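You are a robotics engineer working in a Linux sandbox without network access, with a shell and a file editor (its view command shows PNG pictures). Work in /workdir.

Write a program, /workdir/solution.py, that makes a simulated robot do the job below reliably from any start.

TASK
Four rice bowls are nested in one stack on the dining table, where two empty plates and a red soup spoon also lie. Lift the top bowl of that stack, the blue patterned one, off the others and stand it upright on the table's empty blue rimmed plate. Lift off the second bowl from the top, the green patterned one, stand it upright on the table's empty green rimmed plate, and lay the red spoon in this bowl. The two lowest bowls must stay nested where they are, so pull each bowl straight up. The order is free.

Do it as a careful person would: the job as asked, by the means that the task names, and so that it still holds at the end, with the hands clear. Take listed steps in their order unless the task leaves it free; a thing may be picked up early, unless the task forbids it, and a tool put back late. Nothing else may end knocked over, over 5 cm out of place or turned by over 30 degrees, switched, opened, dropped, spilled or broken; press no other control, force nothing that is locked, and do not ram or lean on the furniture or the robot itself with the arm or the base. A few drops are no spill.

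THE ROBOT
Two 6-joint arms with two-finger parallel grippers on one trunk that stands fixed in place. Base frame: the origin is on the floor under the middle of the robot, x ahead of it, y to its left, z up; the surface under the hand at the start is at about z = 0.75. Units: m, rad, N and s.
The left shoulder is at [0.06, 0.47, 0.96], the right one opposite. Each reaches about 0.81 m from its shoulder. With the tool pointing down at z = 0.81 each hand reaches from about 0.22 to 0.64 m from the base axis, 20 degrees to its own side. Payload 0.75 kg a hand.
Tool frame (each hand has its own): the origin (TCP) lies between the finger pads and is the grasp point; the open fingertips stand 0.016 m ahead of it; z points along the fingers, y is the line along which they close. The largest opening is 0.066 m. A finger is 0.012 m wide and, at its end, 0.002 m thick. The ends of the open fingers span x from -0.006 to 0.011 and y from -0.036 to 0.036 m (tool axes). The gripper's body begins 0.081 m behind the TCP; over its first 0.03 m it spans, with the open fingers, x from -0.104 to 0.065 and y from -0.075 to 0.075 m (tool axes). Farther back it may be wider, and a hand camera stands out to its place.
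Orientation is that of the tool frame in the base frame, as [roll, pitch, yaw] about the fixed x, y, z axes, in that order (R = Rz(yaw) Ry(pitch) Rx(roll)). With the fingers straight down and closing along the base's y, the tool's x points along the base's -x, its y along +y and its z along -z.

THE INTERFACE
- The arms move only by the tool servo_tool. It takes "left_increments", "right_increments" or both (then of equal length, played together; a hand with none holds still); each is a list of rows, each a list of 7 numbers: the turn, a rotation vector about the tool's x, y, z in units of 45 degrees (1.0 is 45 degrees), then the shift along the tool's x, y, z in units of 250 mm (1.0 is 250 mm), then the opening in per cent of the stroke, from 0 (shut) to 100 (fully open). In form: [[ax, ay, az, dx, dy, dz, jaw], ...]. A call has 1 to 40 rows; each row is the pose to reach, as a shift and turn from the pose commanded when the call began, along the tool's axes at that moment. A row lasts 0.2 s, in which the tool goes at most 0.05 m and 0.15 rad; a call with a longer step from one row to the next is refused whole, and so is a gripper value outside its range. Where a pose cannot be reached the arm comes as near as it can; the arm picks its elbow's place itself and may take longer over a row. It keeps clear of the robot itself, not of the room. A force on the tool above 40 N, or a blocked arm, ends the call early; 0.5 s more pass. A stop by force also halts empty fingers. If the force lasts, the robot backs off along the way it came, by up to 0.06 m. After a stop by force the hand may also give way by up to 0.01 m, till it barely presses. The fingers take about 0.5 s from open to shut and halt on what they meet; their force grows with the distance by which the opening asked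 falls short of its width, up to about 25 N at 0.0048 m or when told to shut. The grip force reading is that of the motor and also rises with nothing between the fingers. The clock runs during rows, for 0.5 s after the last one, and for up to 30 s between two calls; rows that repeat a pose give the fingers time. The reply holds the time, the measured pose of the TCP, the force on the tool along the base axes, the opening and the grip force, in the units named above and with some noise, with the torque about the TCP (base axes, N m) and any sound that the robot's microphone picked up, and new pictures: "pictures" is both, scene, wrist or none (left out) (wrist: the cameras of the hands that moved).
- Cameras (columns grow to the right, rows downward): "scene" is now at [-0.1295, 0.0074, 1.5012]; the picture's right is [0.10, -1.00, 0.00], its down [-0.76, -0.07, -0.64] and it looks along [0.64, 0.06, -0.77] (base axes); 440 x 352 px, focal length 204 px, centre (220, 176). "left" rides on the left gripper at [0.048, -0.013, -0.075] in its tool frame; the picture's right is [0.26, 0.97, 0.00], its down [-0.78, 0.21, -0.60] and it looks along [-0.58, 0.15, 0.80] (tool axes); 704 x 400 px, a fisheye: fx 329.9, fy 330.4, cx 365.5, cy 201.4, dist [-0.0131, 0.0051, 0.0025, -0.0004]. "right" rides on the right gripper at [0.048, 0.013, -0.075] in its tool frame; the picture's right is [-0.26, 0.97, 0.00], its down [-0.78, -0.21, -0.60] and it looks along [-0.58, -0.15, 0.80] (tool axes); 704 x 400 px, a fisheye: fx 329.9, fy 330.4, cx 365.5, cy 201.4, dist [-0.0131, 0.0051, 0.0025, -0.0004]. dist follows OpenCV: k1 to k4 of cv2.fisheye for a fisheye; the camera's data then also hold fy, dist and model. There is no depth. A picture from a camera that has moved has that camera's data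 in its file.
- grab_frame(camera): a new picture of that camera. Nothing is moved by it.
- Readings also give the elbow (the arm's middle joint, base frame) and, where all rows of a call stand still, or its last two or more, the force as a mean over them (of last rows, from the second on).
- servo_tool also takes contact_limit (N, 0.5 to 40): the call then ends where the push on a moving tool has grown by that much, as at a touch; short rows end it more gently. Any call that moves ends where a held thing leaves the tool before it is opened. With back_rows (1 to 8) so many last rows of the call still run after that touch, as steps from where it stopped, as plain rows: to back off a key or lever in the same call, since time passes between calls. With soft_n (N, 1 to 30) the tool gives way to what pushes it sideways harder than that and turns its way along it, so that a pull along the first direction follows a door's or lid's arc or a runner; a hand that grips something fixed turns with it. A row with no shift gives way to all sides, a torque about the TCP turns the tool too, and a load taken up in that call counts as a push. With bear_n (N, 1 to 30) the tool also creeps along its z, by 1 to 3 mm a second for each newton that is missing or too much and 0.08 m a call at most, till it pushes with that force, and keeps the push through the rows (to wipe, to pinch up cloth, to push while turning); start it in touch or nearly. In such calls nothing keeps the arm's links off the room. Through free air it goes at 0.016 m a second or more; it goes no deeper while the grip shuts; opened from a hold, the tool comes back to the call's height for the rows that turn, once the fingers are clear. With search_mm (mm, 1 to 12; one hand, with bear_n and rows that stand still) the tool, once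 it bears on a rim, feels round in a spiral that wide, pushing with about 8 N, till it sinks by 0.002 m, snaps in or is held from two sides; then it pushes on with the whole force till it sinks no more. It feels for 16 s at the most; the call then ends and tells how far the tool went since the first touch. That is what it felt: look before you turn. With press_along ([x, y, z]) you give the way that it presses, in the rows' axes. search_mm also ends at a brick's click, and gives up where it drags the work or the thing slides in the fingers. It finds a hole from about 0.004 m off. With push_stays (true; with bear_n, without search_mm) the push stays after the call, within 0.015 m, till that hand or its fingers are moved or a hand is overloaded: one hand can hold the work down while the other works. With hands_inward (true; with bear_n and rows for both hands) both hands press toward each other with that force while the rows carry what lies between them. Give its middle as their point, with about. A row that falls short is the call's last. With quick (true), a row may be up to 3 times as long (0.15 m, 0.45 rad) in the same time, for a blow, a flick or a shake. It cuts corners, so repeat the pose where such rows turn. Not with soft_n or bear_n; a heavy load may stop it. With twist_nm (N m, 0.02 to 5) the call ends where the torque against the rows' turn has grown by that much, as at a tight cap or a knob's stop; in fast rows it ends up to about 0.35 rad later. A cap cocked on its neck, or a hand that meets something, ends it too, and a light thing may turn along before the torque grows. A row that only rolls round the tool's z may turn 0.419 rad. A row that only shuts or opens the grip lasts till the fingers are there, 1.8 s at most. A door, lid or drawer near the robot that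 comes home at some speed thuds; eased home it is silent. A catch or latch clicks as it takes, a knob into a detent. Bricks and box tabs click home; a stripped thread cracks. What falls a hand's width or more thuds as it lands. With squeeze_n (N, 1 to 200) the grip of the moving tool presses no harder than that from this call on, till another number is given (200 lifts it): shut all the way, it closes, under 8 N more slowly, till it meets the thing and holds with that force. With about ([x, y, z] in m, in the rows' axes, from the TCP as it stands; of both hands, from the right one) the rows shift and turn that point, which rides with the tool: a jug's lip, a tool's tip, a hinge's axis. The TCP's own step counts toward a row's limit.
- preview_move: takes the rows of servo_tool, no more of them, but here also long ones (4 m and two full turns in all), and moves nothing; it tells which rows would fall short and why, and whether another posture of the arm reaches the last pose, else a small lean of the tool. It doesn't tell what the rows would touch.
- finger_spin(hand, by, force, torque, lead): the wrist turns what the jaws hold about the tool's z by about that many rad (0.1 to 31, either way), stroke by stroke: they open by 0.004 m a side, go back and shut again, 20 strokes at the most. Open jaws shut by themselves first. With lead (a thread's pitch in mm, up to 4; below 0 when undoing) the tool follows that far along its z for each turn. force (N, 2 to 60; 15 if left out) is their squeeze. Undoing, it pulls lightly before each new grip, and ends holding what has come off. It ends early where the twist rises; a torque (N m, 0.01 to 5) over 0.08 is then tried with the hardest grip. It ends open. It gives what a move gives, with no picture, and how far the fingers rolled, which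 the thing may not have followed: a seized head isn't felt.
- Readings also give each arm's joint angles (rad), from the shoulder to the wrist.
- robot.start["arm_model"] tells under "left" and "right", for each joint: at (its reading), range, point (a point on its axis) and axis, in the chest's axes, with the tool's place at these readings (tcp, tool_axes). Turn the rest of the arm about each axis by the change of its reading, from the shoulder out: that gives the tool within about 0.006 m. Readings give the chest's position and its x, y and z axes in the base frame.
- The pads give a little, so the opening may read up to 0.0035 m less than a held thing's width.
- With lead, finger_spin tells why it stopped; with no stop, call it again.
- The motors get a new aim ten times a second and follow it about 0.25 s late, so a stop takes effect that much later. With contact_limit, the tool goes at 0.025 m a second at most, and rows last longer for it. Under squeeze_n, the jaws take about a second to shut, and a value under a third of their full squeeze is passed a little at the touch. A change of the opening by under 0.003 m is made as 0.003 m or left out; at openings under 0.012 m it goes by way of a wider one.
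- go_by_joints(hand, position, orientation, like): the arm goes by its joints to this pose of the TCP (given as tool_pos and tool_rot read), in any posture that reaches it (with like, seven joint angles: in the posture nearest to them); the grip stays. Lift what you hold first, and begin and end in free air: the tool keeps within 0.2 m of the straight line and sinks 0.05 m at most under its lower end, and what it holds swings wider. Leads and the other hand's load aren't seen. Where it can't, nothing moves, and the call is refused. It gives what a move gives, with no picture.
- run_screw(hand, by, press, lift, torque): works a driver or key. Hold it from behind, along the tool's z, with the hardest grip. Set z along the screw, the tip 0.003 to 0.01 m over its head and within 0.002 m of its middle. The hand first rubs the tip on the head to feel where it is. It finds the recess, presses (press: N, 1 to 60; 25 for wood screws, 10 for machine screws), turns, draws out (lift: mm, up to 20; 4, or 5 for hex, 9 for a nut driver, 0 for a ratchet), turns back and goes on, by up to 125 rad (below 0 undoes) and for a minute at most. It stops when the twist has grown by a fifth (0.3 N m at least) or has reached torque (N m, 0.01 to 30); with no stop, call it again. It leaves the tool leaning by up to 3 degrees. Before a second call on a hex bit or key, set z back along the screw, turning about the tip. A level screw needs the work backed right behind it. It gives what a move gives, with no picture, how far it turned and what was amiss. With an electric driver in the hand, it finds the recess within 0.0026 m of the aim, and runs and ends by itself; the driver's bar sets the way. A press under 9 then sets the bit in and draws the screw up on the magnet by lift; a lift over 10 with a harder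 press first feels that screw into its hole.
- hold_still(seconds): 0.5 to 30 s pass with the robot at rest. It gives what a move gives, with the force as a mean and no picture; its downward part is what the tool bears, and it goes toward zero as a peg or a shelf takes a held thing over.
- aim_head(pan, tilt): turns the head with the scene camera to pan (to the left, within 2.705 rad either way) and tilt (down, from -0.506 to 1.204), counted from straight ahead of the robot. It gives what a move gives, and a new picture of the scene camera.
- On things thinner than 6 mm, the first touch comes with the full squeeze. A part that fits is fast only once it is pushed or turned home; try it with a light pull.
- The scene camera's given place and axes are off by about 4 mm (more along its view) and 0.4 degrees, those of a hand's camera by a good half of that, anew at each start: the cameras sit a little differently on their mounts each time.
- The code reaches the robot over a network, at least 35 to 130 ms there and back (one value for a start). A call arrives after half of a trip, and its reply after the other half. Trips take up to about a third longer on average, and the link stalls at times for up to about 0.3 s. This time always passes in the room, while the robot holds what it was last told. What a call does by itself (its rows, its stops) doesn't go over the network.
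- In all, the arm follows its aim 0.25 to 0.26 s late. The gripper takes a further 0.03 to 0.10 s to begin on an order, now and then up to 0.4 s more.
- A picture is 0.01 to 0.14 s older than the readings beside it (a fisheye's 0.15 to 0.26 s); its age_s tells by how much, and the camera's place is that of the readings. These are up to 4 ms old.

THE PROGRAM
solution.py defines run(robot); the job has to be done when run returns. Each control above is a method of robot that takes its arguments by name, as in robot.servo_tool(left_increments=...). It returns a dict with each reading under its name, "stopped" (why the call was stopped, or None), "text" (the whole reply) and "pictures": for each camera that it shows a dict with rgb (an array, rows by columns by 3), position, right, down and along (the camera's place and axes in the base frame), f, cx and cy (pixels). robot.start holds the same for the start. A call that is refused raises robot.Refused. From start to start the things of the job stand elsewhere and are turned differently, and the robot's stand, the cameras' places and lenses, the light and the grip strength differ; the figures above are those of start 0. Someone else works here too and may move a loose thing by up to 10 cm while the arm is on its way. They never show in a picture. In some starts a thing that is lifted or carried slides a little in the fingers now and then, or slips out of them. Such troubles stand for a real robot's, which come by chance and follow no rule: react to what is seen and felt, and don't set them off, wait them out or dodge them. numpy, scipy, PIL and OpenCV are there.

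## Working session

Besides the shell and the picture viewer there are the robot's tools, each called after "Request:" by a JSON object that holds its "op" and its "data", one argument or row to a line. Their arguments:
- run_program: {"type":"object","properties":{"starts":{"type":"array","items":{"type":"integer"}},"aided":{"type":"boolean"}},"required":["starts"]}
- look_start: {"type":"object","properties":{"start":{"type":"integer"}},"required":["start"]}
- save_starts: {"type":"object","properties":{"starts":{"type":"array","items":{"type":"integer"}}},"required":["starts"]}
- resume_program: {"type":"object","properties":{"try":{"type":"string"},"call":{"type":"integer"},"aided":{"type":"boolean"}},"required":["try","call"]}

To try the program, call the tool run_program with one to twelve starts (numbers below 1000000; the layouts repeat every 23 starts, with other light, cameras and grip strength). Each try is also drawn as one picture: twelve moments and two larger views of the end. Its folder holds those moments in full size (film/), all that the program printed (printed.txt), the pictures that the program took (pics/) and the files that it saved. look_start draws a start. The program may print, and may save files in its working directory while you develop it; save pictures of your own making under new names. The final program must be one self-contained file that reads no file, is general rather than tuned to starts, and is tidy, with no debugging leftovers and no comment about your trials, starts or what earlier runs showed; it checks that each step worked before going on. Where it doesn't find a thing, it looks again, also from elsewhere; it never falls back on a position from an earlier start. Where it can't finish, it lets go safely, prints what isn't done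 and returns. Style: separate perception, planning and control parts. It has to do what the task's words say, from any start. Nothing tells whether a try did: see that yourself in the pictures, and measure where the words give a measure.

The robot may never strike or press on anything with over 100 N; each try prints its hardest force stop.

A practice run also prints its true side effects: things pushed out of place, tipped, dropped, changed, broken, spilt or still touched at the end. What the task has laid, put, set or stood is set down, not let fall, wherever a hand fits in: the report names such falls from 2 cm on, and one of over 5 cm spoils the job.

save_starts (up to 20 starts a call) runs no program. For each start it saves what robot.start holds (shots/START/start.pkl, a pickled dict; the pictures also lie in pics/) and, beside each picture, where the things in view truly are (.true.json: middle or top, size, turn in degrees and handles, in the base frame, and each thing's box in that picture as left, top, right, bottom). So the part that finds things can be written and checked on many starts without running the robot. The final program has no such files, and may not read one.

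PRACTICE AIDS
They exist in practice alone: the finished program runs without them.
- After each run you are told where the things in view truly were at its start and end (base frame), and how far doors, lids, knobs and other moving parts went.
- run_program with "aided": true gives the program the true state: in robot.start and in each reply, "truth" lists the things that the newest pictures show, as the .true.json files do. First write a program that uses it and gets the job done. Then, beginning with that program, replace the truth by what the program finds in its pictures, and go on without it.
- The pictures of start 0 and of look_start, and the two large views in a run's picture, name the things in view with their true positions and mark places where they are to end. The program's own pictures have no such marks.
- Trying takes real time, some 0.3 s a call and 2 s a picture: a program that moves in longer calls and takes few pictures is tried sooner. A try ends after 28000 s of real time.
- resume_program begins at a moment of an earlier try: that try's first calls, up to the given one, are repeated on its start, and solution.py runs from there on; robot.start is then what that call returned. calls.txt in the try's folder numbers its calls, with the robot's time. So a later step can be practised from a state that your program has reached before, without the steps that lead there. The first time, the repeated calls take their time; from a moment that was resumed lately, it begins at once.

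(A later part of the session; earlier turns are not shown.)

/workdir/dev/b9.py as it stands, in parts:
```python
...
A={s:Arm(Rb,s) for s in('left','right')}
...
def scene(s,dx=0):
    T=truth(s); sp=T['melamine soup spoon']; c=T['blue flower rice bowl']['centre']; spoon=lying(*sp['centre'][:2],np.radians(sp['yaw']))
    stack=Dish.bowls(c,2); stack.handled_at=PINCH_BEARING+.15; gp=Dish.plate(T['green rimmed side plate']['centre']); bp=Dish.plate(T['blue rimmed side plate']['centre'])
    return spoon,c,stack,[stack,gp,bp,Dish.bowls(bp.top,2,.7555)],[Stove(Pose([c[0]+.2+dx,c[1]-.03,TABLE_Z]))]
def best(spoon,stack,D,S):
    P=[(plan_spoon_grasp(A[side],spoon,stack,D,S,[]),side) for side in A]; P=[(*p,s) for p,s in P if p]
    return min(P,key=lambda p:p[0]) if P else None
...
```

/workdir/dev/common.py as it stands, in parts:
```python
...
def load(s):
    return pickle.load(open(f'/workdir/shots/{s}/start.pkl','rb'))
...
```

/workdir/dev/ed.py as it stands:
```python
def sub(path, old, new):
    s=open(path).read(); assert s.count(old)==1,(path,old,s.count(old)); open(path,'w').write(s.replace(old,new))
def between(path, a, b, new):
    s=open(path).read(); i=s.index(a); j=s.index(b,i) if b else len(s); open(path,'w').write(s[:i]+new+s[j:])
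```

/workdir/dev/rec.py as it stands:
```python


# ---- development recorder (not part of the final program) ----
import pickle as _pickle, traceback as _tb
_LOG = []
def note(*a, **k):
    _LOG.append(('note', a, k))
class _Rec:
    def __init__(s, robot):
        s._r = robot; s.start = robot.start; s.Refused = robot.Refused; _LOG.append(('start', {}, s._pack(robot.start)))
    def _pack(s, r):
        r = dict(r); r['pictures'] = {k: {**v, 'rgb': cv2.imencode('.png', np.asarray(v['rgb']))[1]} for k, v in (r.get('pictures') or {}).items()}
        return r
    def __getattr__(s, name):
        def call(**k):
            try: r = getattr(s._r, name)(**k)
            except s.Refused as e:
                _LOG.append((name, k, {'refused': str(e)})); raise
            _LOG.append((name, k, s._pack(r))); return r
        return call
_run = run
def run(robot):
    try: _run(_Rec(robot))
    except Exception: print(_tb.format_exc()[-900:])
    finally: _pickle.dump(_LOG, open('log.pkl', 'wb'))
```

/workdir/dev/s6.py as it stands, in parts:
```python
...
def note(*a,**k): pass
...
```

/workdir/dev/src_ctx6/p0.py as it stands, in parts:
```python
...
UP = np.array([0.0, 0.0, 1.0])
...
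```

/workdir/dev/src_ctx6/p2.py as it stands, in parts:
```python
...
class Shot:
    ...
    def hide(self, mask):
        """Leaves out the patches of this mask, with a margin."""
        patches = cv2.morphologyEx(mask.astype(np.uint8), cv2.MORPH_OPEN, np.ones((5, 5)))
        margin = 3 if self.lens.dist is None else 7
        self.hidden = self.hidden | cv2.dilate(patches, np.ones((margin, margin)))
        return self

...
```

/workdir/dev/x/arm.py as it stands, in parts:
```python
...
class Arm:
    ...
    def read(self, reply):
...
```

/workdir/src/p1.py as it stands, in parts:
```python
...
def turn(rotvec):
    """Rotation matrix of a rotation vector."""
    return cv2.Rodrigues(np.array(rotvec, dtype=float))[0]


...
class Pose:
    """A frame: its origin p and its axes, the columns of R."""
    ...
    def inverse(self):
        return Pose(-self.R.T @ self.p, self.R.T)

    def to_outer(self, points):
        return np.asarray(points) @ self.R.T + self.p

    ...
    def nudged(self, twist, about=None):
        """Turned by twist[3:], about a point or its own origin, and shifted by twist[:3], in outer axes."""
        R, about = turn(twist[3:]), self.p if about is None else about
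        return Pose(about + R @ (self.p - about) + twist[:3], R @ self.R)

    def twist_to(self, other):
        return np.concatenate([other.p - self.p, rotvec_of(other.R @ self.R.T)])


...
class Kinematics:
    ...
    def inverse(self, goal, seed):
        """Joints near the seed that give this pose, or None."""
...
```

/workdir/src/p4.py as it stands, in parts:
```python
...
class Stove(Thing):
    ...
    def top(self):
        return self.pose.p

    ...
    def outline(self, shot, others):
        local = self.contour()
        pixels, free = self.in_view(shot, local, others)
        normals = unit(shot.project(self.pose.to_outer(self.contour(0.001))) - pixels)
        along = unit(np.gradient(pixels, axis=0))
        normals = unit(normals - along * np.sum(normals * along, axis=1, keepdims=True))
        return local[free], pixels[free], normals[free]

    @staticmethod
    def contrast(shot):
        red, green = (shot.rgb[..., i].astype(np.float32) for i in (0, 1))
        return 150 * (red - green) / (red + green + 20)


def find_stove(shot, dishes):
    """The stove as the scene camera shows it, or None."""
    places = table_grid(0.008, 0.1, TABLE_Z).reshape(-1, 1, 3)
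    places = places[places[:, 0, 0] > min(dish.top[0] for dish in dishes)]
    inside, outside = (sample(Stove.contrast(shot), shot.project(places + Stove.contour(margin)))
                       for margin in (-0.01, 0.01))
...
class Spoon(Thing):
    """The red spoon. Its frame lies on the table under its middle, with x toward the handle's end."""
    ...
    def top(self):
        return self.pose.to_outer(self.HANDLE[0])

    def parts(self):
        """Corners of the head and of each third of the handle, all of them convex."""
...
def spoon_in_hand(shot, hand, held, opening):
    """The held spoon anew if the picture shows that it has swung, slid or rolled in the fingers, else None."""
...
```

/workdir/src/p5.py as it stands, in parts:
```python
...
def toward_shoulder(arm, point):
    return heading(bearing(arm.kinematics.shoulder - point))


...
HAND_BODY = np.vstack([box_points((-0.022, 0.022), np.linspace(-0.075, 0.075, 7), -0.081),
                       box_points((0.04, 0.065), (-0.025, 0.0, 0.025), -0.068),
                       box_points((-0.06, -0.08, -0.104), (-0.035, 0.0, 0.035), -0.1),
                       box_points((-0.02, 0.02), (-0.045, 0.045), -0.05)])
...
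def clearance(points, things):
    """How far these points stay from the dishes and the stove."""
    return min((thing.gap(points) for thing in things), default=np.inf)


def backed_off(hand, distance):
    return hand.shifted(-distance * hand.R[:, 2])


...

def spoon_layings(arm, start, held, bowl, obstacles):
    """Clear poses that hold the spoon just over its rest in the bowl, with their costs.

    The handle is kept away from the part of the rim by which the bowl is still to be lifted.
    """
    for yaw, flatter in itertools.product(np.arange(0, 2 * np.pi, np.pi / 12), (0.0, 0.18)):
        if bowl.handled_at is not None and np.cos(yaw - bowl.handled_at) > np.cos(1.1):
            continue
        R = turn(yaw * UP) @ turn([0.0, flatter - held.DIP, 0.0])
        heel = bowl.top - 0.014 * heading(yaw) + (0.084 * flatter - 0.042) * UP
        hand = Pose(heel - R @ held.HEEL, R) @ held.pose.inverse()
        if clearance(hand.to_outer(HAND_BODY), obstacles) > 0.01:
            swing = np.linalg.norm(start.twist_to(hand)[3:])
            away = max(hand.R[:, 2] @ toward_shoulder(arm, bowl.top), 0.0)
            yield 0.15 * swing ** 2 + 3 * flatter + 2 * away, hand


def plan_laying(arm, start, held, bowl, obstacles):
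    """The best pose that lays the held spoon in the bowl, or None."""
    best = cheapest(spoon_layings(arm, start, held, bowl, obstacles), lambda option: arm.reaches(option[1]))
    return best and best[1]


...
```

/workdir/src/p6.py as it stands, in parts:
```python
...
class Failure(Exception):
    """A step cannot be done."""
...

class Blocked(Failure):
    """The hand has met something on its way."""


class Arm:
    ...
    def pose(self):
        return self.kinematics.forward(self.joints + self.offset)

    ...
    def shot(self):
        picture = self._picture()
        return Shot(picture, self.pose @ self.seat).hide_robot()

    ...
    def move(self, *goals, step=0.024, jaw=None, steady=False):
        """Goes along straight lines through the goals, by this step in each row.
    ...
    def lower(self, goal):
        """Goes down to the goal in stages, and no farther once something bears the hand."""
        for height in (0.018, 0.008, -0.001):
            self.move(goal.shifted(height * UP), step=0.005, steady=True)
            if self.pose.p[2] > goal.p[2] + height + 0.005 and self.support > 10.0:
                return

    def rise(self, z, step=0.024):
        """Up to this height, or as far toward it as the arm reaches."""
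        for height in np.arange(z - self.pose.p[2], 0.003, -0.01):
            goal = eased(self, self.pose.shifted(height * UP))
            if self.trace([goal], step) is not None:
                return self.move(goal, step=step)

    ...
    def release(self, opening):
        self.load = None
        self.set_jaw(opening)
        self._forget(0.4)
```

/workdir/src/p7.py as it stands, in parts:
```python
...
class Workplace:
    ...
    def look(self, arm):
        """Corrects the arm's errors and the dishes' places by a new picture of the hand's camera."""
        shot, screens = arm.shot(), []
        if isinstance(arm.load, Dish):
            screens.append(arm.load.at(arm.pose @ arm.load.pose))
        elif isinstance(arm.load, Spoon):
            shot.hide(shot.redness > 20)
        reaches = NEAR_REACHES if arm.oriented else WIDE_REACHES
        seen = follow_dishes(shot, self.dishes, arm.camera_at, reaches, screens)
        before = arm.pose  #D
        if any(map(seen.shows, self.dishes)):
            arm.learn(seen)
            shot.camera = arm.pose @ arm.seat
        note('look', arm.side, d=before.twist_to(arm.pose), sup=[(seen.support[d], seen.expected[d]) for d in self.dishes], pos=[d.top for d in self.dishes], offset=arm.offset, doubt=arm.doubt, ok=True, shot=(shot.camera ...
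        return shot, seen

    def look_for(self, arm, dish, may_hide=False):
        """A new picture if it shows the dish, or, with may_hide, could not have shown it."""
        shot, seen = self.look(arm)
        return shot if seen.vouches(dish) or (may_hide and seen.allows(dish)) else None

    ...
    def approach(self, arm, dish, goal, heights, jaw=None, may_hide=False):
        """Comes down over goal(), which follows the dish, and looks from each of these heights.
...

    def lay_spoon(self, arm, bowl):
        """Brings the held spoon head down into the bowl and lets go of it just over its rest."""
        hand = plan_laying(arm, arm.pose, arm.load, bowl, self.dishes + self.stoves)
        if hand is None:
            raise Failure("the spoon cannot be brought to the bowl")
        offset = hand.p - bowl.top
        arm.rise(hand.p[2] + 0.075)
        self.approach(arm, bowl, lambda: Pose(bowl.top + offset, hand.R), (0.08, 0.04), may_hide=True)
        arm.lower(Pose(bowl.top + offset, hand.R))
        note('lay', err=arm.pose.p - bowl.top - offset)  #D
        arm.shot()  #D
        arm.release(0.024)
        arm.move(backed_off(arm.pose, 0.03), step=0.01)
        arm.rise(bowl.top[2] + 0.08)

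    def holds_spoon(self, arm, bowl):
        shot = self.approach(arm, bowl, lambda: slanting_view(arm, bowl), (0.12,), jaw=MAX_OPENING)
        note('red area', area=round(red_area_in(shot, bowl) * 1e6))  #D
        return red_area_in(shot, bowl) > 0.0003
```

```bash
cd /workdir; cat src/p8.py src/p2.py; cat dev/s5.py; cat dev/mk.sh dev/final.sh dev/ed.py
```

```text
# ======================================================================================
# The job
# ======================================================================================

GOALS = {"blue": "the blue bowl upright on the blue rimmed plate",
         "green": "the green bowl upright on the green rimmed plate",
         "spoon": "the red spoon in the green bowl",
         "cover": "the bowl that was lifted aside nested in the stack again"}


class Job:
    def __init__(self, robot):
        self.place = Workplace(robot)
        self.stack, self.plates, self.bowls = None, {}, {}
        self.to_do = {"blue", "green", "spoon"}

    def arm_for(self, dish):
        return self.place.left if dish.top[1] > self.stack.top[1] else self.place.right

    def find_dishes(self):
        """Finds the stack and the stove, and returns the plates round the stack."""
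        for shot in self.place.scene_shots():
            stacks = find_dishes(shot, Dish.bowls((0, 0), BOWL_COUNT))
            plates = find_dishes(shot, Dish.plate((0, 0)), stacks[:1])
            if stacks:
                plates = [plate for plate in plates if level_distance(plate.top, stacks[0].top) < 0.36]
                if len(plates) >= 2:
                    self.stack = stacks[0]
                    self.place.dishes = [self.stack] + plates
                    stove = find_stove(shot, self.place.dishes)
                    self.place.stoves = [stove] if stove else []
                    return plates
        raise Failure("the stack and the two plates are not to be seen")

    def read_plates(self, plates):
        """Tells the plates apart by the colour of their rims."""
        for plate in sorted(plates, key=lambda plate: -plate.top[1]):
            arm, others = self.arm_for(plate), [dish for dish in self.place.dishes if dish is not plate]
            for height in (0.15, 0.12):
                shot = self.place.approach(arm, plate, lambda: top_view(arm, plate), (height,))
                colour = plate_colour(shot, plate, others)
                note('plate', colour)  #D
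                if colour:
                    self.plates[colour] = plate
                    break
        if len(self.plates) < 2:
            raise Failure("there is no blue rimmed and green rimmed plate to be seen")

    def read_stack(self):
        """The bowls' colours from the top down, read from the side."""
        first = self.arm_for(self.plates["blue"])
        for arm in (first, self.place.other(first)):
            self.place.approach(arm, self.stack, lambda: side_view(arm, self.stack), (0.11,))
            arm.move(side_view(arm, self.stack), step=0.012)
            shot = arm.shot()
            colours = band_colours(shot, self.stack)
            note('bands', colours, shot=(shot.camera.p, shot.camera.R), top=self.stack.top)  #D
            arm.rise(self.stack.top[2] + 0.08)
            if None not in colours and colours.count("blue") == colours.count("green") == 1:
                return colours
        raise Failure("the bowls' colours cannot be told")

    def serve(self, colour, stack):
        """Stands this stack's top bowl on the plate of this colour."""
        plate = self.plates[colour]
        self.to_do.add(colour)
        self.bowls[colour] = self.place.move_bowl(self.arm_for(plate), stack, plate)
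        self.to_do.discard(colour)

    def put_spoon(self, bowl, arm):
        """Lays the spoon in this bowl, with the hand that reaches both best; looks first with this one."""
        place, barred = self.place, []
        for _ in range(6):
            place.search_spoon(arm)
            plans = [(plan_spoon_grasp(each, place.spoon, bowl, place.dishes, place.stoves, barred), each)
                     for each in (place.left, place.right)]
            plans = [(*plan, each) for plan, each in plans if plan]
            if not plans:
                raise Failure("no hand reaches both the spoon and the green bowl")
            _, hand, held, arm = min(plans, key=lambda plan: plan[0])
            note('plan', arm.side, cost=round(_, 2))  #D
            try:
                if not place.take_spoon(arm, hand, held):
                    continue
                place.lay_spoon(arm, bowl)
            except (Slip, Blocked) as trouble:
                print(f"Trouble: {trouble}; the spoon is looked for again.")
                if isinstance(trouble, Blocked):
                    barred.append(hand)
                place.let_go(arm)
                arm.rise(bowl.top[2] + 0.08)
            if place.holds_spoon(arm, bowl):
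                return
        raise Failure("the spoon does not get into the green bowl")

    def try_spoon(self, bowl, arm):
        """The bowls are still to be served if the spoon fails."""
        try:
            self.put_spoon(bowl, arm)
            self.to_do.discard("spoon")
        except Failure as failure:
            print(f"Spoon: {failure}.")
            self.place.withdraw()

    def do(self):
        place = self.place
        place.prepare()
        self.read_plates(self.find_dishes())
        colours = self.read_stack()
        order = "from the top the bowls are " + ", ".join(colours)
        if colours[0] != "blue":
            raise Failure(order + ": the blue one is not on top")
        self.serve("blue", self.stack)
        holder, server = self.arm_for(self.plates["blue"]), self.arm_for(self.plates["green"])
        covered = colours[1] != "green"
        if covered:
            if colours[2] != "green" or not MAY_LIFT_COVERING_BOWL:
                raise Failure(order + ": the green one is among the two lowest, which must stay nested")
            print(f"Note: {order}; the {colours[1]} one is lifted aside and then nested in the lowest one.")
            self.to_do.add("cover")
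            place.move_bowl(holder, self.stack, self.bowls["blue"])
        self.stack.handled_at = (PINCH_BEARING + 0.15) * server.sign
        self.try_spoon(self.stack, holder)
        self.serve("green", self.stack)
        if not place.holds_spoon(server, self.bowls["green"]):
            self.to_do.add("spoon")
            self.try_spoon(self.bowls["green"], server)
        if covered:
            place.move_bowl(holder, self.bowls["blue"], self.stack)
            self.to_do.discard("cover")
            if not place.rests_on(holder, self.bowls["blue"], self.plates["blue"]):
                self.serve("blue", self.bowls["blue"])


def run(robot):
    job = Job(robot)
    try:
        job.do()
    except (Failure, robot.Refused) as failure:
        print(f"Stopped: {failure}.")
    job.place.withdraw()
    for goal in sorted(job.to_do):
        print(f"Not done: {GOALS[goal]}.")


# ======================================================================================
# Perception: edges and fitting
# ======================================================================================

def sample(image, pixels, outside=0.0, order=1):
    return map_coordinates(image, [pixels[..., 1], pixels[..., 0]], order=order, cval=outside)


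def falling_edges(image, hidden, pixels, normals, reach, least):
    """Where the image falls most steeply along each normal, and whether that edge is usable."""
    offsets = np.arange(-reach - 2.0, reach + 2.01, 0.5)
    probes = pixels[:, None] + normals[:, None] * offsets[None, :, None]
    fall = -2 * gaussian_filter1d(sample(image, probes), 1.6, axis=1, order=1)
    fall[sample(hidden, probes, outside=1, order=0) > 0] = 0
    fall[:, :3] = fall[:, -3:] = 0
    rows = np.arange(len(pixels))
    best = np.clip(fall.argmax(axis=1), 1, len(offsets) - 2)
    before, peak, after = fall[rows, best - 1], fall[rows, best], fall[rows, best + 1]
    found = (peak > least) & (before > 0) & (after > 0)
    offset = offsets[best] + 0.25 * (before - after) / np.minimum(before - 2 * peak + after, -1e-6)
    return pixels + normals * np.where(found, offset, 0.0)[:, None], found


def robust_fit(misfit, start, sigma, scale, noise=1.0, rounds=5):
    """Least squares with Cauchy weights on misfit(x), and a zero-mean prior of this sigma on x."""
    x, sigma = np.array(start, dtype=float), np.asarray(sigma, dtype=float)
    hessian = np.eye(len(x))
    for _ in range(rounds):
        residual = misfit(x)
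        J = np.column_stack([(misfit(x + 1e-3 * step) - residual) / 1e-3 for step in np.diag(sigma)])
        weight = 1 / (1 + (residual / scale) ** 2) / noise ** 2
        hessian = J.T @ (J * weight[:, None]) + np.eye(len(x))
        x = x - sigma * np.linalg.solve(hessian, J.T @ (weight * residual) + x / sigma)
    return x, np.linalg.inv(hessian) * np.outer(sigma, sigma)


def told_camera(picture):
    axes = np.column_stack([picture["right"], picture["down"], picture["along"]])
    return Pose(picture["position"], nearest_rotation(axes))


class Shot:
    """A picture with its lens and the camera's pose as far as it is known."""

    def __init__(self, picture, camera=None):
        self.rgb = np.asarray(picture["rgb"])
        self.lens = Lens(picture)
        self.camera = camera or told_camera(picture)
        self.hidden = self._border()
        colour = self.rgb.astype(np.float32)
        # China is neutral and wood is warm, in light and in shade alike.
        self.paleness = np.minimum(colour[..., 2] - colour[..., 0], 10.0)
        self.redness = colour @ np.float32([1, -2, 1])

    def _border(self):
        rows, columns = self.rgb.shape[:2]
        hidden = np.ones((rows, columns), np.uint8)
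        hidden[3:-3, 3:-3] = 0
        if self.lens.dist is not None:
            v, u = np.mgrid[:rows, :columns]
            hidden[np.hypot(u - self.lens.centre[0], v - self.lens.centre[1]) > 355] = 1
        return hidden

    def hide(self, mask):
        """Leaves out the patches of this mask, with a margin."""
        patches = cv2.morphologyEx(mask.astype(np.uint8), cv2.MORPH_OPEN, np.ones((5, 5)))
        margin = 3 if self.lens.dist is None else 7
        self.hidden = self.hidden | cv2.dilate(patches, np.ones((margin, margin)))
        return self

    def hide_robot(self):
        """Leaves out the black parts of the picture: fingers, hands and arms."""
        return self.hide(self.rgb.max(axis=2) < 75)

    def project(self, points, camera=None):
        return self.lens.pixels((camera or self.camera).to_inner(points))

    def on_plane(self, pixels, z):
        """Where the rays of these pixels meet the level plane at z."""
        rays = self.lens.rays(pixels) @ self.camera.R.T
        return self.camera.p + rays * (z - self.camera.p[2]) / np.minimum(rays[..., 2:], -1e-3)

    def sees(self, pixels):
        return sample(self.hidden, pixels, outside=1, order=0) == 0

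    def colours(self, pixels):
        return np.stack([sample(self.rgb[..., i].astype(float), pixels) for i in range(3)], axis=-1)


# ======================================================================================
# Perception: the hand camera's seat on the gripper
# ======================================================================================

def finger_outline(opening):
    """Points on the straight edges of both fingertips in the tool frame, and their tangents."""
    half = opening / 2
    edges = (((0.0090, half - 0.0002, 0.016), (-0.0006, half - 0.0002, 0.016), 0.25, 0.75, 8),
             ((-0.0006, half - 0.0002, 0.016), (-0.0161, half + 0.0037, -0.030), 0.06, 1.0, 24),
             ((0.0164, half + 0.0172, -0.020), (0.0090, half + 0.0022, 0.016), 0.0, 0.92, 24))
    points, tangents = [], []
    for start, end, first, last, count in edges:
        span = np.subtract(end, start)
        points.append(start + span * np.linspace(first, last, count)[:, None])
        tangents.append(np.tile(unit(span), (count, 1)))
    points, tangents, mirror = np.vstack(points), np.vstack(tangents), np.array([1, -1, 1])
    return np.vstack([points, points * mirror]), np.vstack([tangents, -tangents * mirror])


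def locate_hand_camera(picture, told, opening):
    """The camera's pose in the tool frame, corrected by where the open fingers appear."""
    shot = Shot(picture)
    darkness = -np.sqrt(shot.rgb.max(axis=2).astype(np.float32))
    points, tangents = finger_outline(opening)
    x = np.zeros(4)
    for reach in (18, 10, 5, 3):
        pixels = shot.project(points, told.shifted(x[:3]))
        along = unit(shot.project(points + 1e-4 * tangents, told.shifted(x[:3])) - pixels)
        normals = np.column_stack([-along[:, 1], along[:, 0]])
        edges, found = falling_edges(darkness, shot.hidden, pixels, normals, reach, 0.6)

        def misfit(x):
            gap = shot.project(points[found], told.shifted(x[:3])) - edges[found]
            return np.sum(gap * normals[found], axis=1) - x[3]

        x, _ = robust_fit(misfit, x, [0.003, 0.003, 0.003, 0.3], max(0.4, reach / 6))
    return told.shifted(x[:3]), float(np.sum(np.abs(misfit(x)) < 0.8)) / len(points)
from common import *
import sys,time
from scipy.spatial.transform import Rotation as Ro
def note(*a,**k): pass
src(0,1,2,3,4,5,6)
np.set_printoptions(precision=3,suppress=True)
ims=[];lab=[]
for run in sys.argv[2:]:
    L=rlog(run)
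    class R: start=L[0][2]
    for i,(n,k,r) in enumerate(L):
        if n=='note' and k[0]=='look': hand=Pose(*r['hand']); side=k[1]; cam=Pose(*r['shot']); off=r['offset']
        if n=='note' and k[0]=='spoon' and r['kind']: sp=r
        if n=='note' and k[0]=='spoon shut' and r['opening']>.001:
            arm=Arm(R,side); arm._read(L[i-1][2]); arm.offset=off; H=arm.pose
            seat=hand.inverse()@cam
            kind=Spoon if sp['kind']=='S' else OverturnedSpoon
            yaw=np.radians(sp['yaw']); a=np.cross(H.R[:,1],UP); a*=np.sign(a@heading(yaw))
            Rs=turn(bearing(a)*UP); grip=sp['p']+turn(yaw*UP)@kind.GRIP
            held=kind(H.inverse()@Pose(grip-Rs@kind.GRIP-sp['err']-H.R@r['err']*0,Rs))
            held=held.at(held.pose.shifted(r['err']))
            for j in range(i+1,len(L)):
                n2,k2,r2=L[j]
                if n2=='servo_tool' and r2[side+'_opening']>.02 or n2=='servo_tool' and r2[side+'_opening']<.001: break
                if n2=='servo_tool': op=r2[side+'_opening']
                if n2=='grab_frame':
                    pic=r2['pictures'][side]; shot=Shot(pic,seat); t=time.time()
                    new=spoon_in_hand(shot,Pose(),held,op)
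                    tt=[t_['tilt'] for t_ in r2.get('truth',[]) if t_['name'].startswith('melamine')]
                    print(run,j,side[0],'flip' if held.pose.R[0,0]<0 else '','NEW' if new else '',*spoon_in_hand.q,tt,'%.1fs'%(time.time()-t))
                    im=shot.rgb.copy()
                    for s,c in ((held,(0,255,0)),(new,(0,255,255))):
                        for part in s.parts() if s else []: cv2.polylines(im,[cv2.convexHull(np.round(shot.project(s.pose.to_outer(part))).astype(np.int32))],True,c,1)
                    ims.append(im[:,150:560]); lab.append(f'{run}:{j}')
                    if new: held=new
if int(sys.argv[1]): sheet(ims[:24],int(sys.argv[1]),scale=.6,labels=lab)
#!/bin/bash
# usage: mk.sh [extra files]  -> development build with the recorder
cd /workdir; cat src/p?.py "$@" dev/rec.py > solution.py; python3 -m py_compile solution.py && wc -l solution.py
#!/bin/bash
# clean build
cd /workdir; cat src/p?.py | grep -v '#D$' > solution.py; python3 -m py_compile solution.py && wc -l solution.py
awk 'length>120{print FILENAME": "FNR": "length}' solution.py
python3 dev/lint.py solution.py
def sub(path, old, new):
    s=open(path).read(); assert s.count(old)==1,(path,old,s.count(old)); open(path,'w').write(s.replace(old,new))
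def between(path, a, b, new):
    s=open(path).read(); i=s.index(a); j=s.index(b,i) if b else len(s); open(path,'w').write(s[:i]+new+s[j:])
```

```bash
cd /workdir; grep -n HEEL dev/src_ctx6/*.py; cat dev/b9.py; cat dev/common.py; python3 - <<'E'
import json
t=json.load(open('start0/pics/000_scene.true.json')) if __import__('os').path.exists('start0/pics/000_scene.true.json') else json.load(open('shots/0/pics/000_scene.true.json'))
for x in (t if isinstance(t,list) else t.get('things',t)):
    if 'bowl' in str(x.get('name')): print({k:v for k,v in x.items() if k!='box'})
E
```

```text
dev/src_ctx6/p4.py:72:    HEEL = np.array([-0.045, 0.0, 0.0])  # what comes lowest when the head is dipped
dev/src_ctx6/p4.py:111:    HEEL = np.array([-0.057, 0.0, 0.0])
dev/src_ctx6/p5.py:248:        hand = Pose(heel - R @ held.HEEL, R) @ held.pose.inverse()
from common import *
import time,sys
exec("".join(open(f"/workdir/src/p{i}.py").read() for i in range(7)))
st=load(0)
class Rb: start=st
A={s:Arm(Rb,s) for s in('left','right')}
def lying(x,y,yaw): return Spoon(Pose([x,y,TABLE_Z],turn(yaw*UP)))
def scene(s,dx=0):
    T=truth(s); sp=T['melamine soup spoon']; c=T['blue flower rice bowl']['centre']; spoon=lying(*sp['centre'][:2],np.radians(sp['yaw']))
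    stack=Dish.bowls(c,2); stack.handled_at=PINCH_BEARING+.15; gp=Dish.plate(T['green rimmed side plate']['centre']); bp=Dish.plate(T['blue rimmed side plate']['centre'])
    return spoon,c,stack,[stack,gp,bp,Dish.bowls(bp.top,2,.7555)],[Stove(Pose([c[0]+.2+dx,c[1]-.03,TABLE_Z]))]
def best(spoon,stack,D,S):
    P=[(plan_spoon_grasp(A[side],spoon,stack,D,S,[]),side) for side in A]; P=[(*p,s) for p,s in P if p]
    return min(P,key=lambda p:p[0]) if P else None
def tell(spoon,stack,D,S):
    t=time.time(); b=best(spoon,stack,D,S)
    if not b: return 'NONE %.1fs'%(time.time()-t)
    cost,h,held,side=b; K=A[side].kinematics; P=h.to_outer(hand_points(.032))
    askew=np.degrees(bearing((h@held.pose).R[:,0])-bearing(spoon.pose.R[:,0])+np.pi)%360-180
    return '%s c%.2f lean%.0f roll%.0f askew%.0f gap%.0f stove%.0f reach%.0f %.1fs'%(side[0],cost,np.degrees(np.arccos(-h.R[2,2])),np.degrees(np.arcsin(h.R[2,1])),askew,1e3*clearance(P,D),1e3*clearance(P,S),1e3*np.linalg.norm(h.to_outer(K.wrist)-K.shoulder),time.time()-t)
if __name__=='__main__':
  for s in range(23):
    spoon,c,stack,D,S=scene(s); S2=scene(s,-.01)[4]
    print(s,tell(spoon,stack,D,S),'|',tell(spoon,stack,D,S2))
import pickle, json, numpy as np, cv2
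def load(s):
    return pickle.load(open(f'/workdir/shots/{s}/start.pkl','rb'))
def truth(s):
    T={}
    for c in ['scene','left','right']:
        for t in json.load(open(f'/workdir/shots/{s}/pics/000_{c}.true.json'))['things']:
            T.setdefault(t['name'],t)
    return T
def log(run):
    return pickle.load(open(f'/workdir/runs/{run}/log.pkl','rb'))
def sheet(ims,cols,name='v.png',scale=1.0,labels=None):
    ims=[np.ascontiguousarray(i) for i in ims]
    if scale!=1: ims=[cv2.resize(i,None,fx=scale,fy=scale,interpolation=cv2.INTER_AREA if scale<1 else cv2.INTER_CUBIC) for i in ims]
    H=max(i.shape[0] for i in ims); W=max(i.shape[1] for i in ims)
    ims=[cv2.copyMakeBorder(i,0,H-i.shape[0],0,W-i.shape[1],0) for i in ims]
    if labels:
        for i,l in zip(ims,labels): cv2.putText(i,str(l),(4,14),0,0.5,(0,0,0),3); cv2.putText(i,str(l),(4,14),0,0.5,(255,255,0),1)
    while len(ims)%cols: ims.append(np.zeros_like(ims[0]))
    M=np.vstack([np.hstack(ims[i:i+cols]) for i in range(0,len(ims),cols)])
    cv2.imwrite('/workdir/dev/'+name,M[...,::-1])
import glob
def rlog(run):
    p=glob.glob(f'/workdir/runs/{run}*/log.pkl')[0] if '_' not in run else '/workdir/runs/%s_start%s/log.pkl'%tuple(run.replace('start','').split('_'))
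    L=pickle.load(open(p,'rb'))
    for n,k,r in L:
        if n!='note':
            for v in r.get('pictures',{}).values(): v['rgb']=cv2.imdecode(v['rgb'],1)
    return L
np.set_printoptions(precision=1,suppress=True,linewidth=180)
def src(*n):
    import __main__
    exec(''.join(open(f'/workdir/src/p{i}.py').read() for i in n),__main__.__dict__)
{'name': 'blue flower rice bowl', 'centre': [0.42, 0.01, 0.81], 'size': [0.114, 0.114, 0.057], 'yaw': 90.0, 'tilt': 0, 'foot_top_z': [0.782, 0.839]}
{'name': 'green flower rice bowl', 'centre': [0.42, 0.01, 0.789], 'size': [0.114, 0.114, 0.057], 'yaw': 90.0, 'tilt': 0, 'foot_top_z': [0.76, 0.818]}
{'name': 'red blessing rice bowl', 'centre': [0.42, 0.01, 0.8], 'size': [0.114, 0.114, 0.057], 'yaw': 90.0, 'tilt': 0, 'foot_top_z': [0.771, 0.828]}
{'name': 'brown blessing rice bowl', 'centre': [0.42, 0.01, 0.779], 'size': [0.114, 0.114, 0.057], 'yaw': 90.0, 'tilt': 0, 'foot_top_z': [0.75, 0.807]}
```

```bash
cd /workdir; python3 - <<'E'
exec(open('dev/ed.py').read())
between('src/p5.py','def spoon_layings(','def plan_laying(','''def spoon_layings(arm, start, held, bowl, obstacles):
    """Clear poses that hold the spoon just over its rest in the bowl, with their costs.

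    The handle is kept away from the part of the rim by which the bowl is still to be lifted.
    A spoon that hangs down from the fingers may go in steeply.
    """
    for steeper, penalty in ((0.0, 0.0), (-0.18, 0.54), (0.35, 0.8), (0.7, 1.1), (1.05, 1.4)):
        dipped = turn([0.0, -steeper - held.DIP, 0.0])
        points = np.vstack(held.parts()) @ dipped.T
        heel = points[points[:, 2] < points[:, 2].min() + 0.001].mean(axis=0)
        rest = np.array([-0.014, 0.0, -0.042 - 0.084 * min(steeper, 0.0)])
        for yaw in np.arange(0, 2 * np.pi, np.pi / 12):
            hand = Pose(bowl.top, turn(yaw * UP)) @ Pose(rest - heel, dipped) @ held.pose.inverse()
            in_the_way = bowl.handled_at is not None and np.cos(yaw - bowl.handled_at) > np.cos(1.1)
            if not in_the_way and has_room(hand, bowl, obstacles):
                swing = np.linalg.norm(start.twist_to(hand)[3:])
                away = max(hand.R[:, 2] @ toward_shoulder(arm, bowl.top), 0.0)
                lean = max(np.arccos(-hand.R[2, 2]) - 0.6, 0.0)
                yield penalty + 0.15 * swing ** 2 + 2 * away + 4 * lean ** 2, hand


''')
sub('src/p5.py','''            if not in_the_way and has_room(hand, bowl, obstacles):
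''','''            body = hand.to_outer(HAND_BODY)
            if not in_the_way and clearance(body, obstacles) > 0.01 and body[:, 2].min() > bowl.top[2]:
''')
sub('src/p6.py','''class Blocked(Failure):''','''class Slide(Failure):
    """The held thing has moved in the fingers."""


class Blocked(Failure):''')
sub('src/p7.py','''            shot.hide(shot.redness > 20)
''','''            self.watch_spoon(arm, shot)
''')
sub('src/p7.py','''    def look_for(self, arm, dish, may_hide=False):''','''    @staticmethod
    def watch_spoon(arm, shot):
        """Checks that the held spoon sits in the fingers as it did, and leaves it out of the picture."""
        moved = spoon_in_hand(shot, arm.pose, arm.load, arm.opening)
        note('held', moved is not None, q=spoon_in_hand.q)  #D
        if moved is not None:
            arm.load = moved
            raise Slide("the spoon has moved in the fingers")
        shot.hide(shot.redness > 20)

    def look_for(self, arm, dish, may_hide=False):''')
between('src/p7.py','    def lay_spoon(','    def holds_spoon(','''    def lay_spoon(self, arm, bowl):
        """Brings the held spoon head down into the bowl and lets go of it just over its rest."""
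        def goal():
            return Pose(bowl.top + offset, hand.R)

        for _ in range(6):
            try:
                self.watch_spoon(arm, arm.shot())
                hand = plan_laying(arm, arm.pose, arm.load, bowl, self.dishes + self.stoves)
                if hand is None:
                    raise Failure("the spoon cannot be brought to the bowl")
                offset = hand.p - bowl.top
                arm.rise(hand.p[2] + 0.09)
                self.approach(arm, bowl, goal, (0.095, 0.04), may_hide=True)
                break
            except Slide as slide:
                print(f"Trouble: {slide}; its way into the bowl is planned anew.")
                arm.rise(bowl.top[2] + 0.11)
        else:
            raise Failure("the spoon does not stay put in the fingers")
        arm.lower(goal())
        note('lay', err=arm.pose.p - goal().p)  #D
        arm.shot()  #D
        arm.release(0.024)
        arm.move(backed_off(arm.pose, 0.03), step=0.01)
        arm.rise(bowl.top[2] + 0.08)

''')
E
cd dev; cat > b10.py <<'E'
from b9 import *
import importlib
old={}
exec("".join(open(f"/workdir/dev/src_ctx6/p{i}.py").read() for i in range(6)),old)
for s in range(23):
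    spoon,c,stack,D,S=scene(s)
    t=time.time(); b=best(spoon,stack,D,S); dt=time.time()-t
    if not b: print(s,'NONE'); continue
    cost,h,held,side=b; arm=A[side]
    new=plan_laying(arm,h,held,stack,D+S)
    oh=old['Spoon'](held.pose); o=old['plan_laying'](arm,h,oh,stack,D+S)
    d=o.twist_to(new)
    out=[]
    for sw in (-1.4,-1.0,-.5,.5,1.0,1.4):
        m=Spoon(held.pose.nudged([0,0,0,0,sw,0],about=[.004,0,.009]))
        p=plan_laying(arm,h,m,stack,D+S)
        out.append('--' if p is None else '%2.0f/%3.0f'%(np.degrees(np.arccos(-p.R[2,2])),np.degrees(np.arcsin((p@m.pose).R[2,0]))))
    print(s,side[0],'%.1fs'%dt,'lean%2.0f'%np.degrees(np.arccos(-new.R[2,2])),d[:3]*1e3,np.degrees(d[3:]),*out)
E
OMP_NUM_THREADS=1 python3 b10.py
```

```text
0 l 2.2s lean38 [ 0.   0.9 -0.4] [0. 0. 0.] 24/ 42 22/ 22 11/ 22 -- -- --
1 l 1.8s lean17 [ 0.9  0.2 -0.4] [0. 0. 0.] 34/ 62 32/ 42 27/ 22 38/ 22 -- --
2 l 2.3s lean40 [-0.3  0.9 -0.2] [0. 0. 0.] 30/ 22  7/ 22 22/ 22 -- -- --
3 l 2.0s lean17 [-0.7 -0.7 -0.4] [0. 0. 0.] -- -- 35/ 11 12/ 22 41/ 22 44/ 42
4 l 2.0s lean39 [-3.5  6.1 -7.6] [-8.9 -5.2  0. ] 21/ 42 19/ 22 10/ 22 -- -- --
5 r 0.4s lean13 [ 0.2  0.9 -0.4] [0. 0. 0.] -- 34/ 11 16/ 22 41/ 22 30/ 62 33/ 82
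6 l 2.6s lean16 [-0.7 -0.7 -0.4] [0. 0. 0.] -- -- 35/ 11 13/ 22 41/ 22 44/ 42
7 r 1.4s lean11 [ 0.2  0.9 -0.4] [0. 0. 0.] -- -- 26/ 22 34/ 22 42/ 42 45/ 62
8 l 2.9s lean34 [ 0.  -5.1  7.2] [10.3 -0.   0. ] 36/ 22 13/ 22 16/ 22 -- -- --
9 l 0.4s lean40 [ 0.   1.  -0.2] [0. 0. 0.] 30/ 22  7/ 22 22/ 22 -- -- --
10 l 3.6s lean16 [-0.7 -0.7 -0.4] [0. 0. 0.] -- -- 34/ 11 13/ 22 41/ 22 44/ 42
11 l 1.6s lean12 [-0.7 -0.7 -0.4] [0. 0. 0.] -- -- 30/ 11 18/ 22 26/ 42 29/ 62
12 l 2.2s lean39 [-6.   3.5 -7.6] [-5.2 -8.9  0. ] 21/ 42 18/ 22 10/ 22 -- -- --
13 l 1.5s lean11 [-0.7 -0.7 -0.4] [0. 0. 0.] -- -- 26/ 22 34/ 22 42/ 42 45/ 62
14 l 1.7s lean 8 [ 0.9  0.2 -0.4] [0. 0. 0.] -- 41/ 11 22/ 22 35/ 22 44/ 42 47/ 62
15 l 3.8s lean34 [4.9 1.3 7.2] [-2.7 10.   0. ] 25/ 82 27/ 62 16/ 22 -- -- --
16 l 2.8s lean39 [-0.2  0.9 -0.4] [0. 0. 0.] 22/ 42 19/ 22 11/ 22 -- -- --
17 l 0.4s lean34 [-2.8 -8.4  7.2] [  8.2   6.3 -15. ] 36/ 22 14/ 22 16/ 22 -- -- --
18 r 0.7s lean11 [-0.7  0.7 -0.4] [0. 0. 0.] -- -- 29/ 11 18/ 22 27/ 42 30/ 62
19 r 1.5s lean40 [-0.7 -0.7 -0.2] [0. 0. 0.] 31/ 22 13/ 42 22/ 22 -- -- --
20 l 0.7s lean16 [-0.7 -0.7 -0.4] [0. 0. 0.] -- 40/ 11 24/ 22 40/ 22 47/ 42 49/ 62
21 l 2.4s lean13 [-0.7 -0.7 -0.4] [0. 0. 0.] -- -- 38/ 22 22/ 22 30/ 42 32/ 62
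22 r 1.3s lean39 [-0.9  0.2 -0.4] [0. 0. 0.] -- -- -- 11/ 22 19/ 22 42/ 22
```

```bash
cd /workdir; sed -i 's/body\[:, 2\].min() > bowl.top\[2\]:/body[:, 2].min() > TABLE_Z + 0.03:/' src/p5.py; cd dev; OMP_NUM_THREADS=1 python3 b10.py > b10.out & cd /workdir/dev; ls ../runs | tail -60 | tr '\n' ' '; wait; cat b10.out
```

```text
027_start28 027_start29 027_start30 027_start31 027_start32 027_start33 027_start34 028_start23 028_start24 028_start25 028_start27 028_start28 028_start31 029_start23 029_start24 029_start26 029_start29 030_start23 030_start24 030_start26 030_start29 031_start24 031_start26 031_start29 032_start11 032_start12 032_start15 032_start16 032_start17 032_start18 032_start20 032_start21 033_start11 033_start12 033_start18 033_start19 033_start24 033_start37 034_start18 034_start2 034_start22 034_start7 035_start41 035_start45 035_start46 035_start47 035_start51 035_start55 035_start60 035_start66 036_start22 036_start41 036_start49 036_start50 036_start53 036_start54 036_start56 036_start59 036_start61 036_start63 0 l 1.8s lean38 [ 0.   0.9 -0.4] [0. 0. 0.] 44/ 22 22/ 22 11/ 22 -- -- --
1 l 1.5s lean17 [ 0.9  0.2 -0.4] [0. 0. 0.] 34/ 62 52/ 22 27/ 22 38/ 22 -- --
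2 l 1.9s lean40 [-0.3  0.9 -0.2] [0. 0. 0.] 30/ 22  7/ 22 22/ 22 -- -- --
3 l 1.5s lean17 [-0.7 -0.7 -0.4] [0. 0. 0.] -- -- 35/ 11 12/ 22 41/ 22 44/ 42
4 l 1.6s lean39 [-3.5  6.1 -7.6] [-8.9 -5.2  0. ] 41/ 22 19/ 22 10/ 22 -- -- --
5 r 0.4s lean13 [ 0.2  0.9 -0.4] [0. 0. 0.] -- 45/ 22 16/ 22 41/ 22 30/ 62 33/ 82
6 l 2.1s lean16 [-0.7 -0.7 -0.4] [0. 0. 0.] -- -- 35/ 11 13/ 22 41/ 22 44/ 42
7 r 1.1s lean11 [ 0.2  0.9 -0.4] [0. 0. 0.] -- 44/ 11 26/ 22 34/ 22 42/ 42 45/ 62
8 l 2.3s lean45 [ 0.   0.9 -0.4] [0. 0. 0.] 36/ 22 13/ 22 16/ 22 -- -- --
9 l 0.4s lean40 [ 0.   1.  -0.2] [0. 0. 0.] 30/ 22  7/ 22 22/ 22 -- -- --
10 l 2.7s lean16 [-0.7 -0.7 -0.4] [0. 0. 0.] -- -- 34/ 11 13/ 22 41/ 22 44/ 42
11 l 1.2s lean12 [-0.7 -0.7 -0.4] [0. 0. 0.] -- -- 40/ 22 18/ 22 46/ 22 29/ 62
12 l 1.7s lean39 [-6.   3.5 -7.6] [-5.2 -8.9  0. ] 41/ 22 18/ 22 10/ 22 -- -- --
13 l 1.1s lean11 [-0.7 -0.7 -0.4] [0. 0. 0.] -- 43/ 11 26/ 22 34/ 22 42/ 42 45/ 62
14 l 1.4s lean 8 [ 0.9  0.2 -0.4] [0. 0. 0.] -- 41/ 11 22/ 22 35/ 22 44/ 42 47/ 62
15 l 3.4s lean45 [-0.9 -0.2 -0.4] [0. 0. 0.] 25/ 82 27/ 62 16/ 22 -- -- --
16 l 3.0s lean39 [-0.2  0.9 -0.4] [0. 0. 0.] 42/ 22 19/ 22 11/ 22 -- -- --
17 l 0.4s lean45 [-0.7  0.7 -0.4] [0. 0. 0.] 36/ 22 14/ 22 16/ 22 -- -- --
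18 r 0.7s lean11 [-0.7  0.7 -0.4] [0. 0. 0.] -- -- 39/ 22 18/ 22 47/ 22 30/ 62
19 r 1.6s lean40 [-0.7 -0.7 -0.2] [0. 0. 0.] 31/ 22 13/ 42 22/ 22 -- -- --
20 l 0.6s lean16 [-0.7 -0.7 -0.4] [0. 0. 0.] -- 40/ 11 24/ 22 40/ 22 47/ 42 49/ 62
21 l 2.5s lean13 [-0.7 -0.7 -0.4] [0. 0. 0.] -- -- 38/ 22 22/ 22 50/ 22 32/ 62
22 r 1.0s lean39 [-0.9  0.2 -0.4] [0. 0. 0.] -- -- -- 11/ 22 19/ 22 42/ 22
```

```bash
cd /workdir/dev; R=$(ls ../runs | grep -E '^03[0-6]_' | sed 's/start//'); A=$(echo $R | cut -d' ' -f1-22); B=$(echo $R | cut -d' ' -f23-); (OMP_NUM_THREADS=1 python3 s5.py 0 $A > a.out 2>&1 &  OMP_NUM_THREADS=1 python3 s5.py 0 $B > b.out 2>&1; wait); cat a.out b.out | wc -l; cat a.out b.out | grep -E 'NEW|Error|Trace'; cat a.out b.out | awk 'NR%12==0'
```

```text
67
Traceback (most recent call last):
KeyError: 'kind'
035_41 113 r  NEW [ 0.    -0.015  1.571] -13 [ 0.14  -0.005 -1.571] -331 [] 0.3s
036_41 116 r  NEW [ 1.26 -0.02  0.  ] 1272 [ 0.14  -0.005  0.   ] -539 [96] 0.2s
036_41 129 r  NEW [ 0.28  -0.005  0.   ] 1569 [ 0.14  -0.005  0.   ] 1096 [113] 0.1s
035_41 113 r  NEW [ 0.    -0.015  1.571] -13 [ 0.14  -0.005 -1.571] -331 [] 0.3s
035_51 116 r   [0. 0. 0.] 411 [0. 0. 0.] 411 [] 0.1s
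036_22 117 r   [-0.14   0.005  0.   ] 2635 [-0.14   0.005  0.   ] 2635 [21] 0.2s
036_50 119 l flip  [0. 0. 0.] 3685 [0. 0. 0.] 3685 [11] 0.2s
036_59 211 l   [ 0.    -0.005  0.   ] 1600 [ 0.    -0.005  0.   ] 1600 [25] 0.1s
```

```bash
cd /workdir/dev; R=$(ls ../runs | grep -E '^03[2-4]_' | sed 's/start//'); A=$(echo $R | cut -d' ' -f1-9); B=$(echo $R | cut -d' ' -f10-); (OMP_NUM_THREADS=1 python3 s5.py 0 $A > a2.out 2>&1 &  OMP_NUM_THREADS=1 python3 s5.py 0 $B > b2.out 2>&1; wait); cat a2.out b2.out | grep -E 'NEW|Error|Trace'; cat a2.out b2.out b.out | wc -l;  cat a2.out b2.out b.out | grep -v NEW | sed 's/\[[^]]*\]//g; s/flip//' | awk '{printf "%s:%s %s/%s  ", $1,$2,$4,$5} NR%5==0{print ""}'
```

```text
Traceback (most recent call last):
KeyError: 'kind'
88
Traceback:(most call/last):  File:"/workdir/dev/s5.py", 13,/in  if:n=='note' k=='spoon'/and  ~^^^^^^^^: /  KeyError::'kind' /  
033_12:148 2272/2272  033_12:151 2586/2586  033_12:155 2314/2314  033_18:196 2857/2813  033_18:199 2810/2760  
033_18:204 2925/2760  033_19:148 4494/4494  033_19:151 4570/4570  033_19:155 5179/5179  033_24:148 1668/1668  
033_24:151 1642/1642  033_24:156 1782/1782  033_37:144 793/793  033_37:147 766/766  033_37:152 983/960  
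034_2:194 3153/3153  034_2:197 3202/3202  034_2:201 2605/2605  034_7:270 3146/3146  034_7:273 3118/3118  
034_7:278 3119/3119  034_2:194 3153/3153  034_2:197 3202/3202  034_2:201 2605/2605  034_7:270 3146/3146  
034_7:273 3118/3118  034_7:278 3119/3119  035_41:116 22/-61  035_45:115 2386/2386  035_45:118 2329/2329  
035_45:122 2190/2190  035_46:115 3785/3785  035_46:118 3764/3764  035_46:122 4179/4179  035_47:130 666/580  
035_47:133 612/531  035_47:139 1164/839  035_51:113 488/488  035_51:116 411/411  035_51:121 372/372  
035_55:116 2319/2319  035_55:119 2396/2396  035_55:123 2274/2274  035_60:130 1309/1309  035_60:133 1472/1472  
035_60:137 1513/1513  035_66:178 1494/1494  035_66:181 1453/1453  035_66:185 1302/1302  036_22:114 2681/2681  
036_22:117 2635/2635  036_22:123 2443/2443  036_41:119 1460/1460  036_41:123 1509/1509  036_41:126 1517/1517  
036_41:134 1751/1751  036_49:134 2478/2478  036_49:137 2496/2496  036_49:143 2565/2565  036_50:116 4151/4151  
036_50:119 3685/3685  036_50:125 4370/4370  036_53:115 1365/1365  036_53:118 1293/1293  036_53:124 1459/1459  
036_54:116 3061/3007  036_54:119 2992/2942  036_54:125 4228/4206  036_56:131 2968/2680  036_56:134 2898/2616  
036_56:140 2634/2415  036_59:208 1548/1548  036_59:211 1600/1600  036_59:217 1802/1802  036_61:123 1487/1487  
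036_61:126 1482/1482  036_61:132 1672/1672  036_63:117 2348/2348  036_63:120 2165/2165  036_63:126 3429/3429  
```

```bash
cd /workdir/dev; OMP_NUM_THREADS=1 python3 s5.py 3 035_47 035_51 033_37
```

```text
035_47 130 l   [ 0.   -0.01  0.  ] 666 [ 0.    -0.005  0.   ] 580 [] 0.1s
035_47 133 l   [ 0.   -0.01  0.  ] 612 [ 0.    -0.005  0.   ] 531 [] 0.1s
035_47 139 l   [-0.14 -0.01  0.  ] 1164 [-0.14  -0.005  0.   ] 839 [] 0.1s
035_51 113 r   [0. 0. 0.] 488 [0. 0. 0.] 488 [] 0.1s
035_51 116 r   [0. 0. 0.] 411 [0. 0. 0.] 411 [] 0.2s
035_51 121 r   [0. 0. 0.] 372 [0. 0. 0.] 372 [] 0.1s
033_37 144 l   [ 0.    -0.005  0.   ] 793 [ 0.    -0.005  0.   ] 793 [21] 0.1s
033_37 147 l   [ 0.    -0.005  0.   ] 766 [ 0.    -0.005  0.   ] 766 [23] 0.1s
033_37 152 l   [-0.14 -0.01  0.  ] 983 [-0.14  -0.005  0.   ] 960 [20] 0.2s
```

View /workdir/dev/v.png

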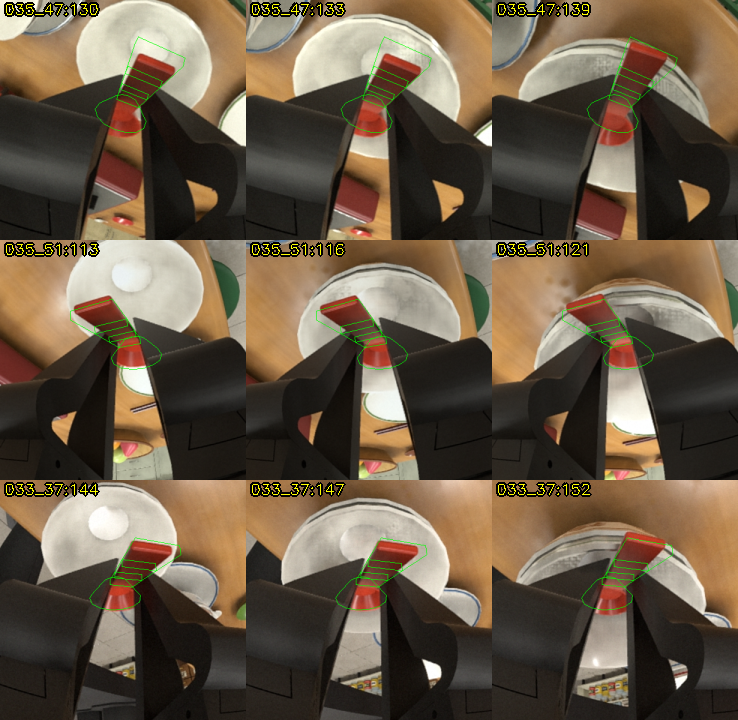

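```bash
cd /workdir; dev/final.sh; dev/mk.sh
```

```text
1901 solution.py
1956 solution.py
```

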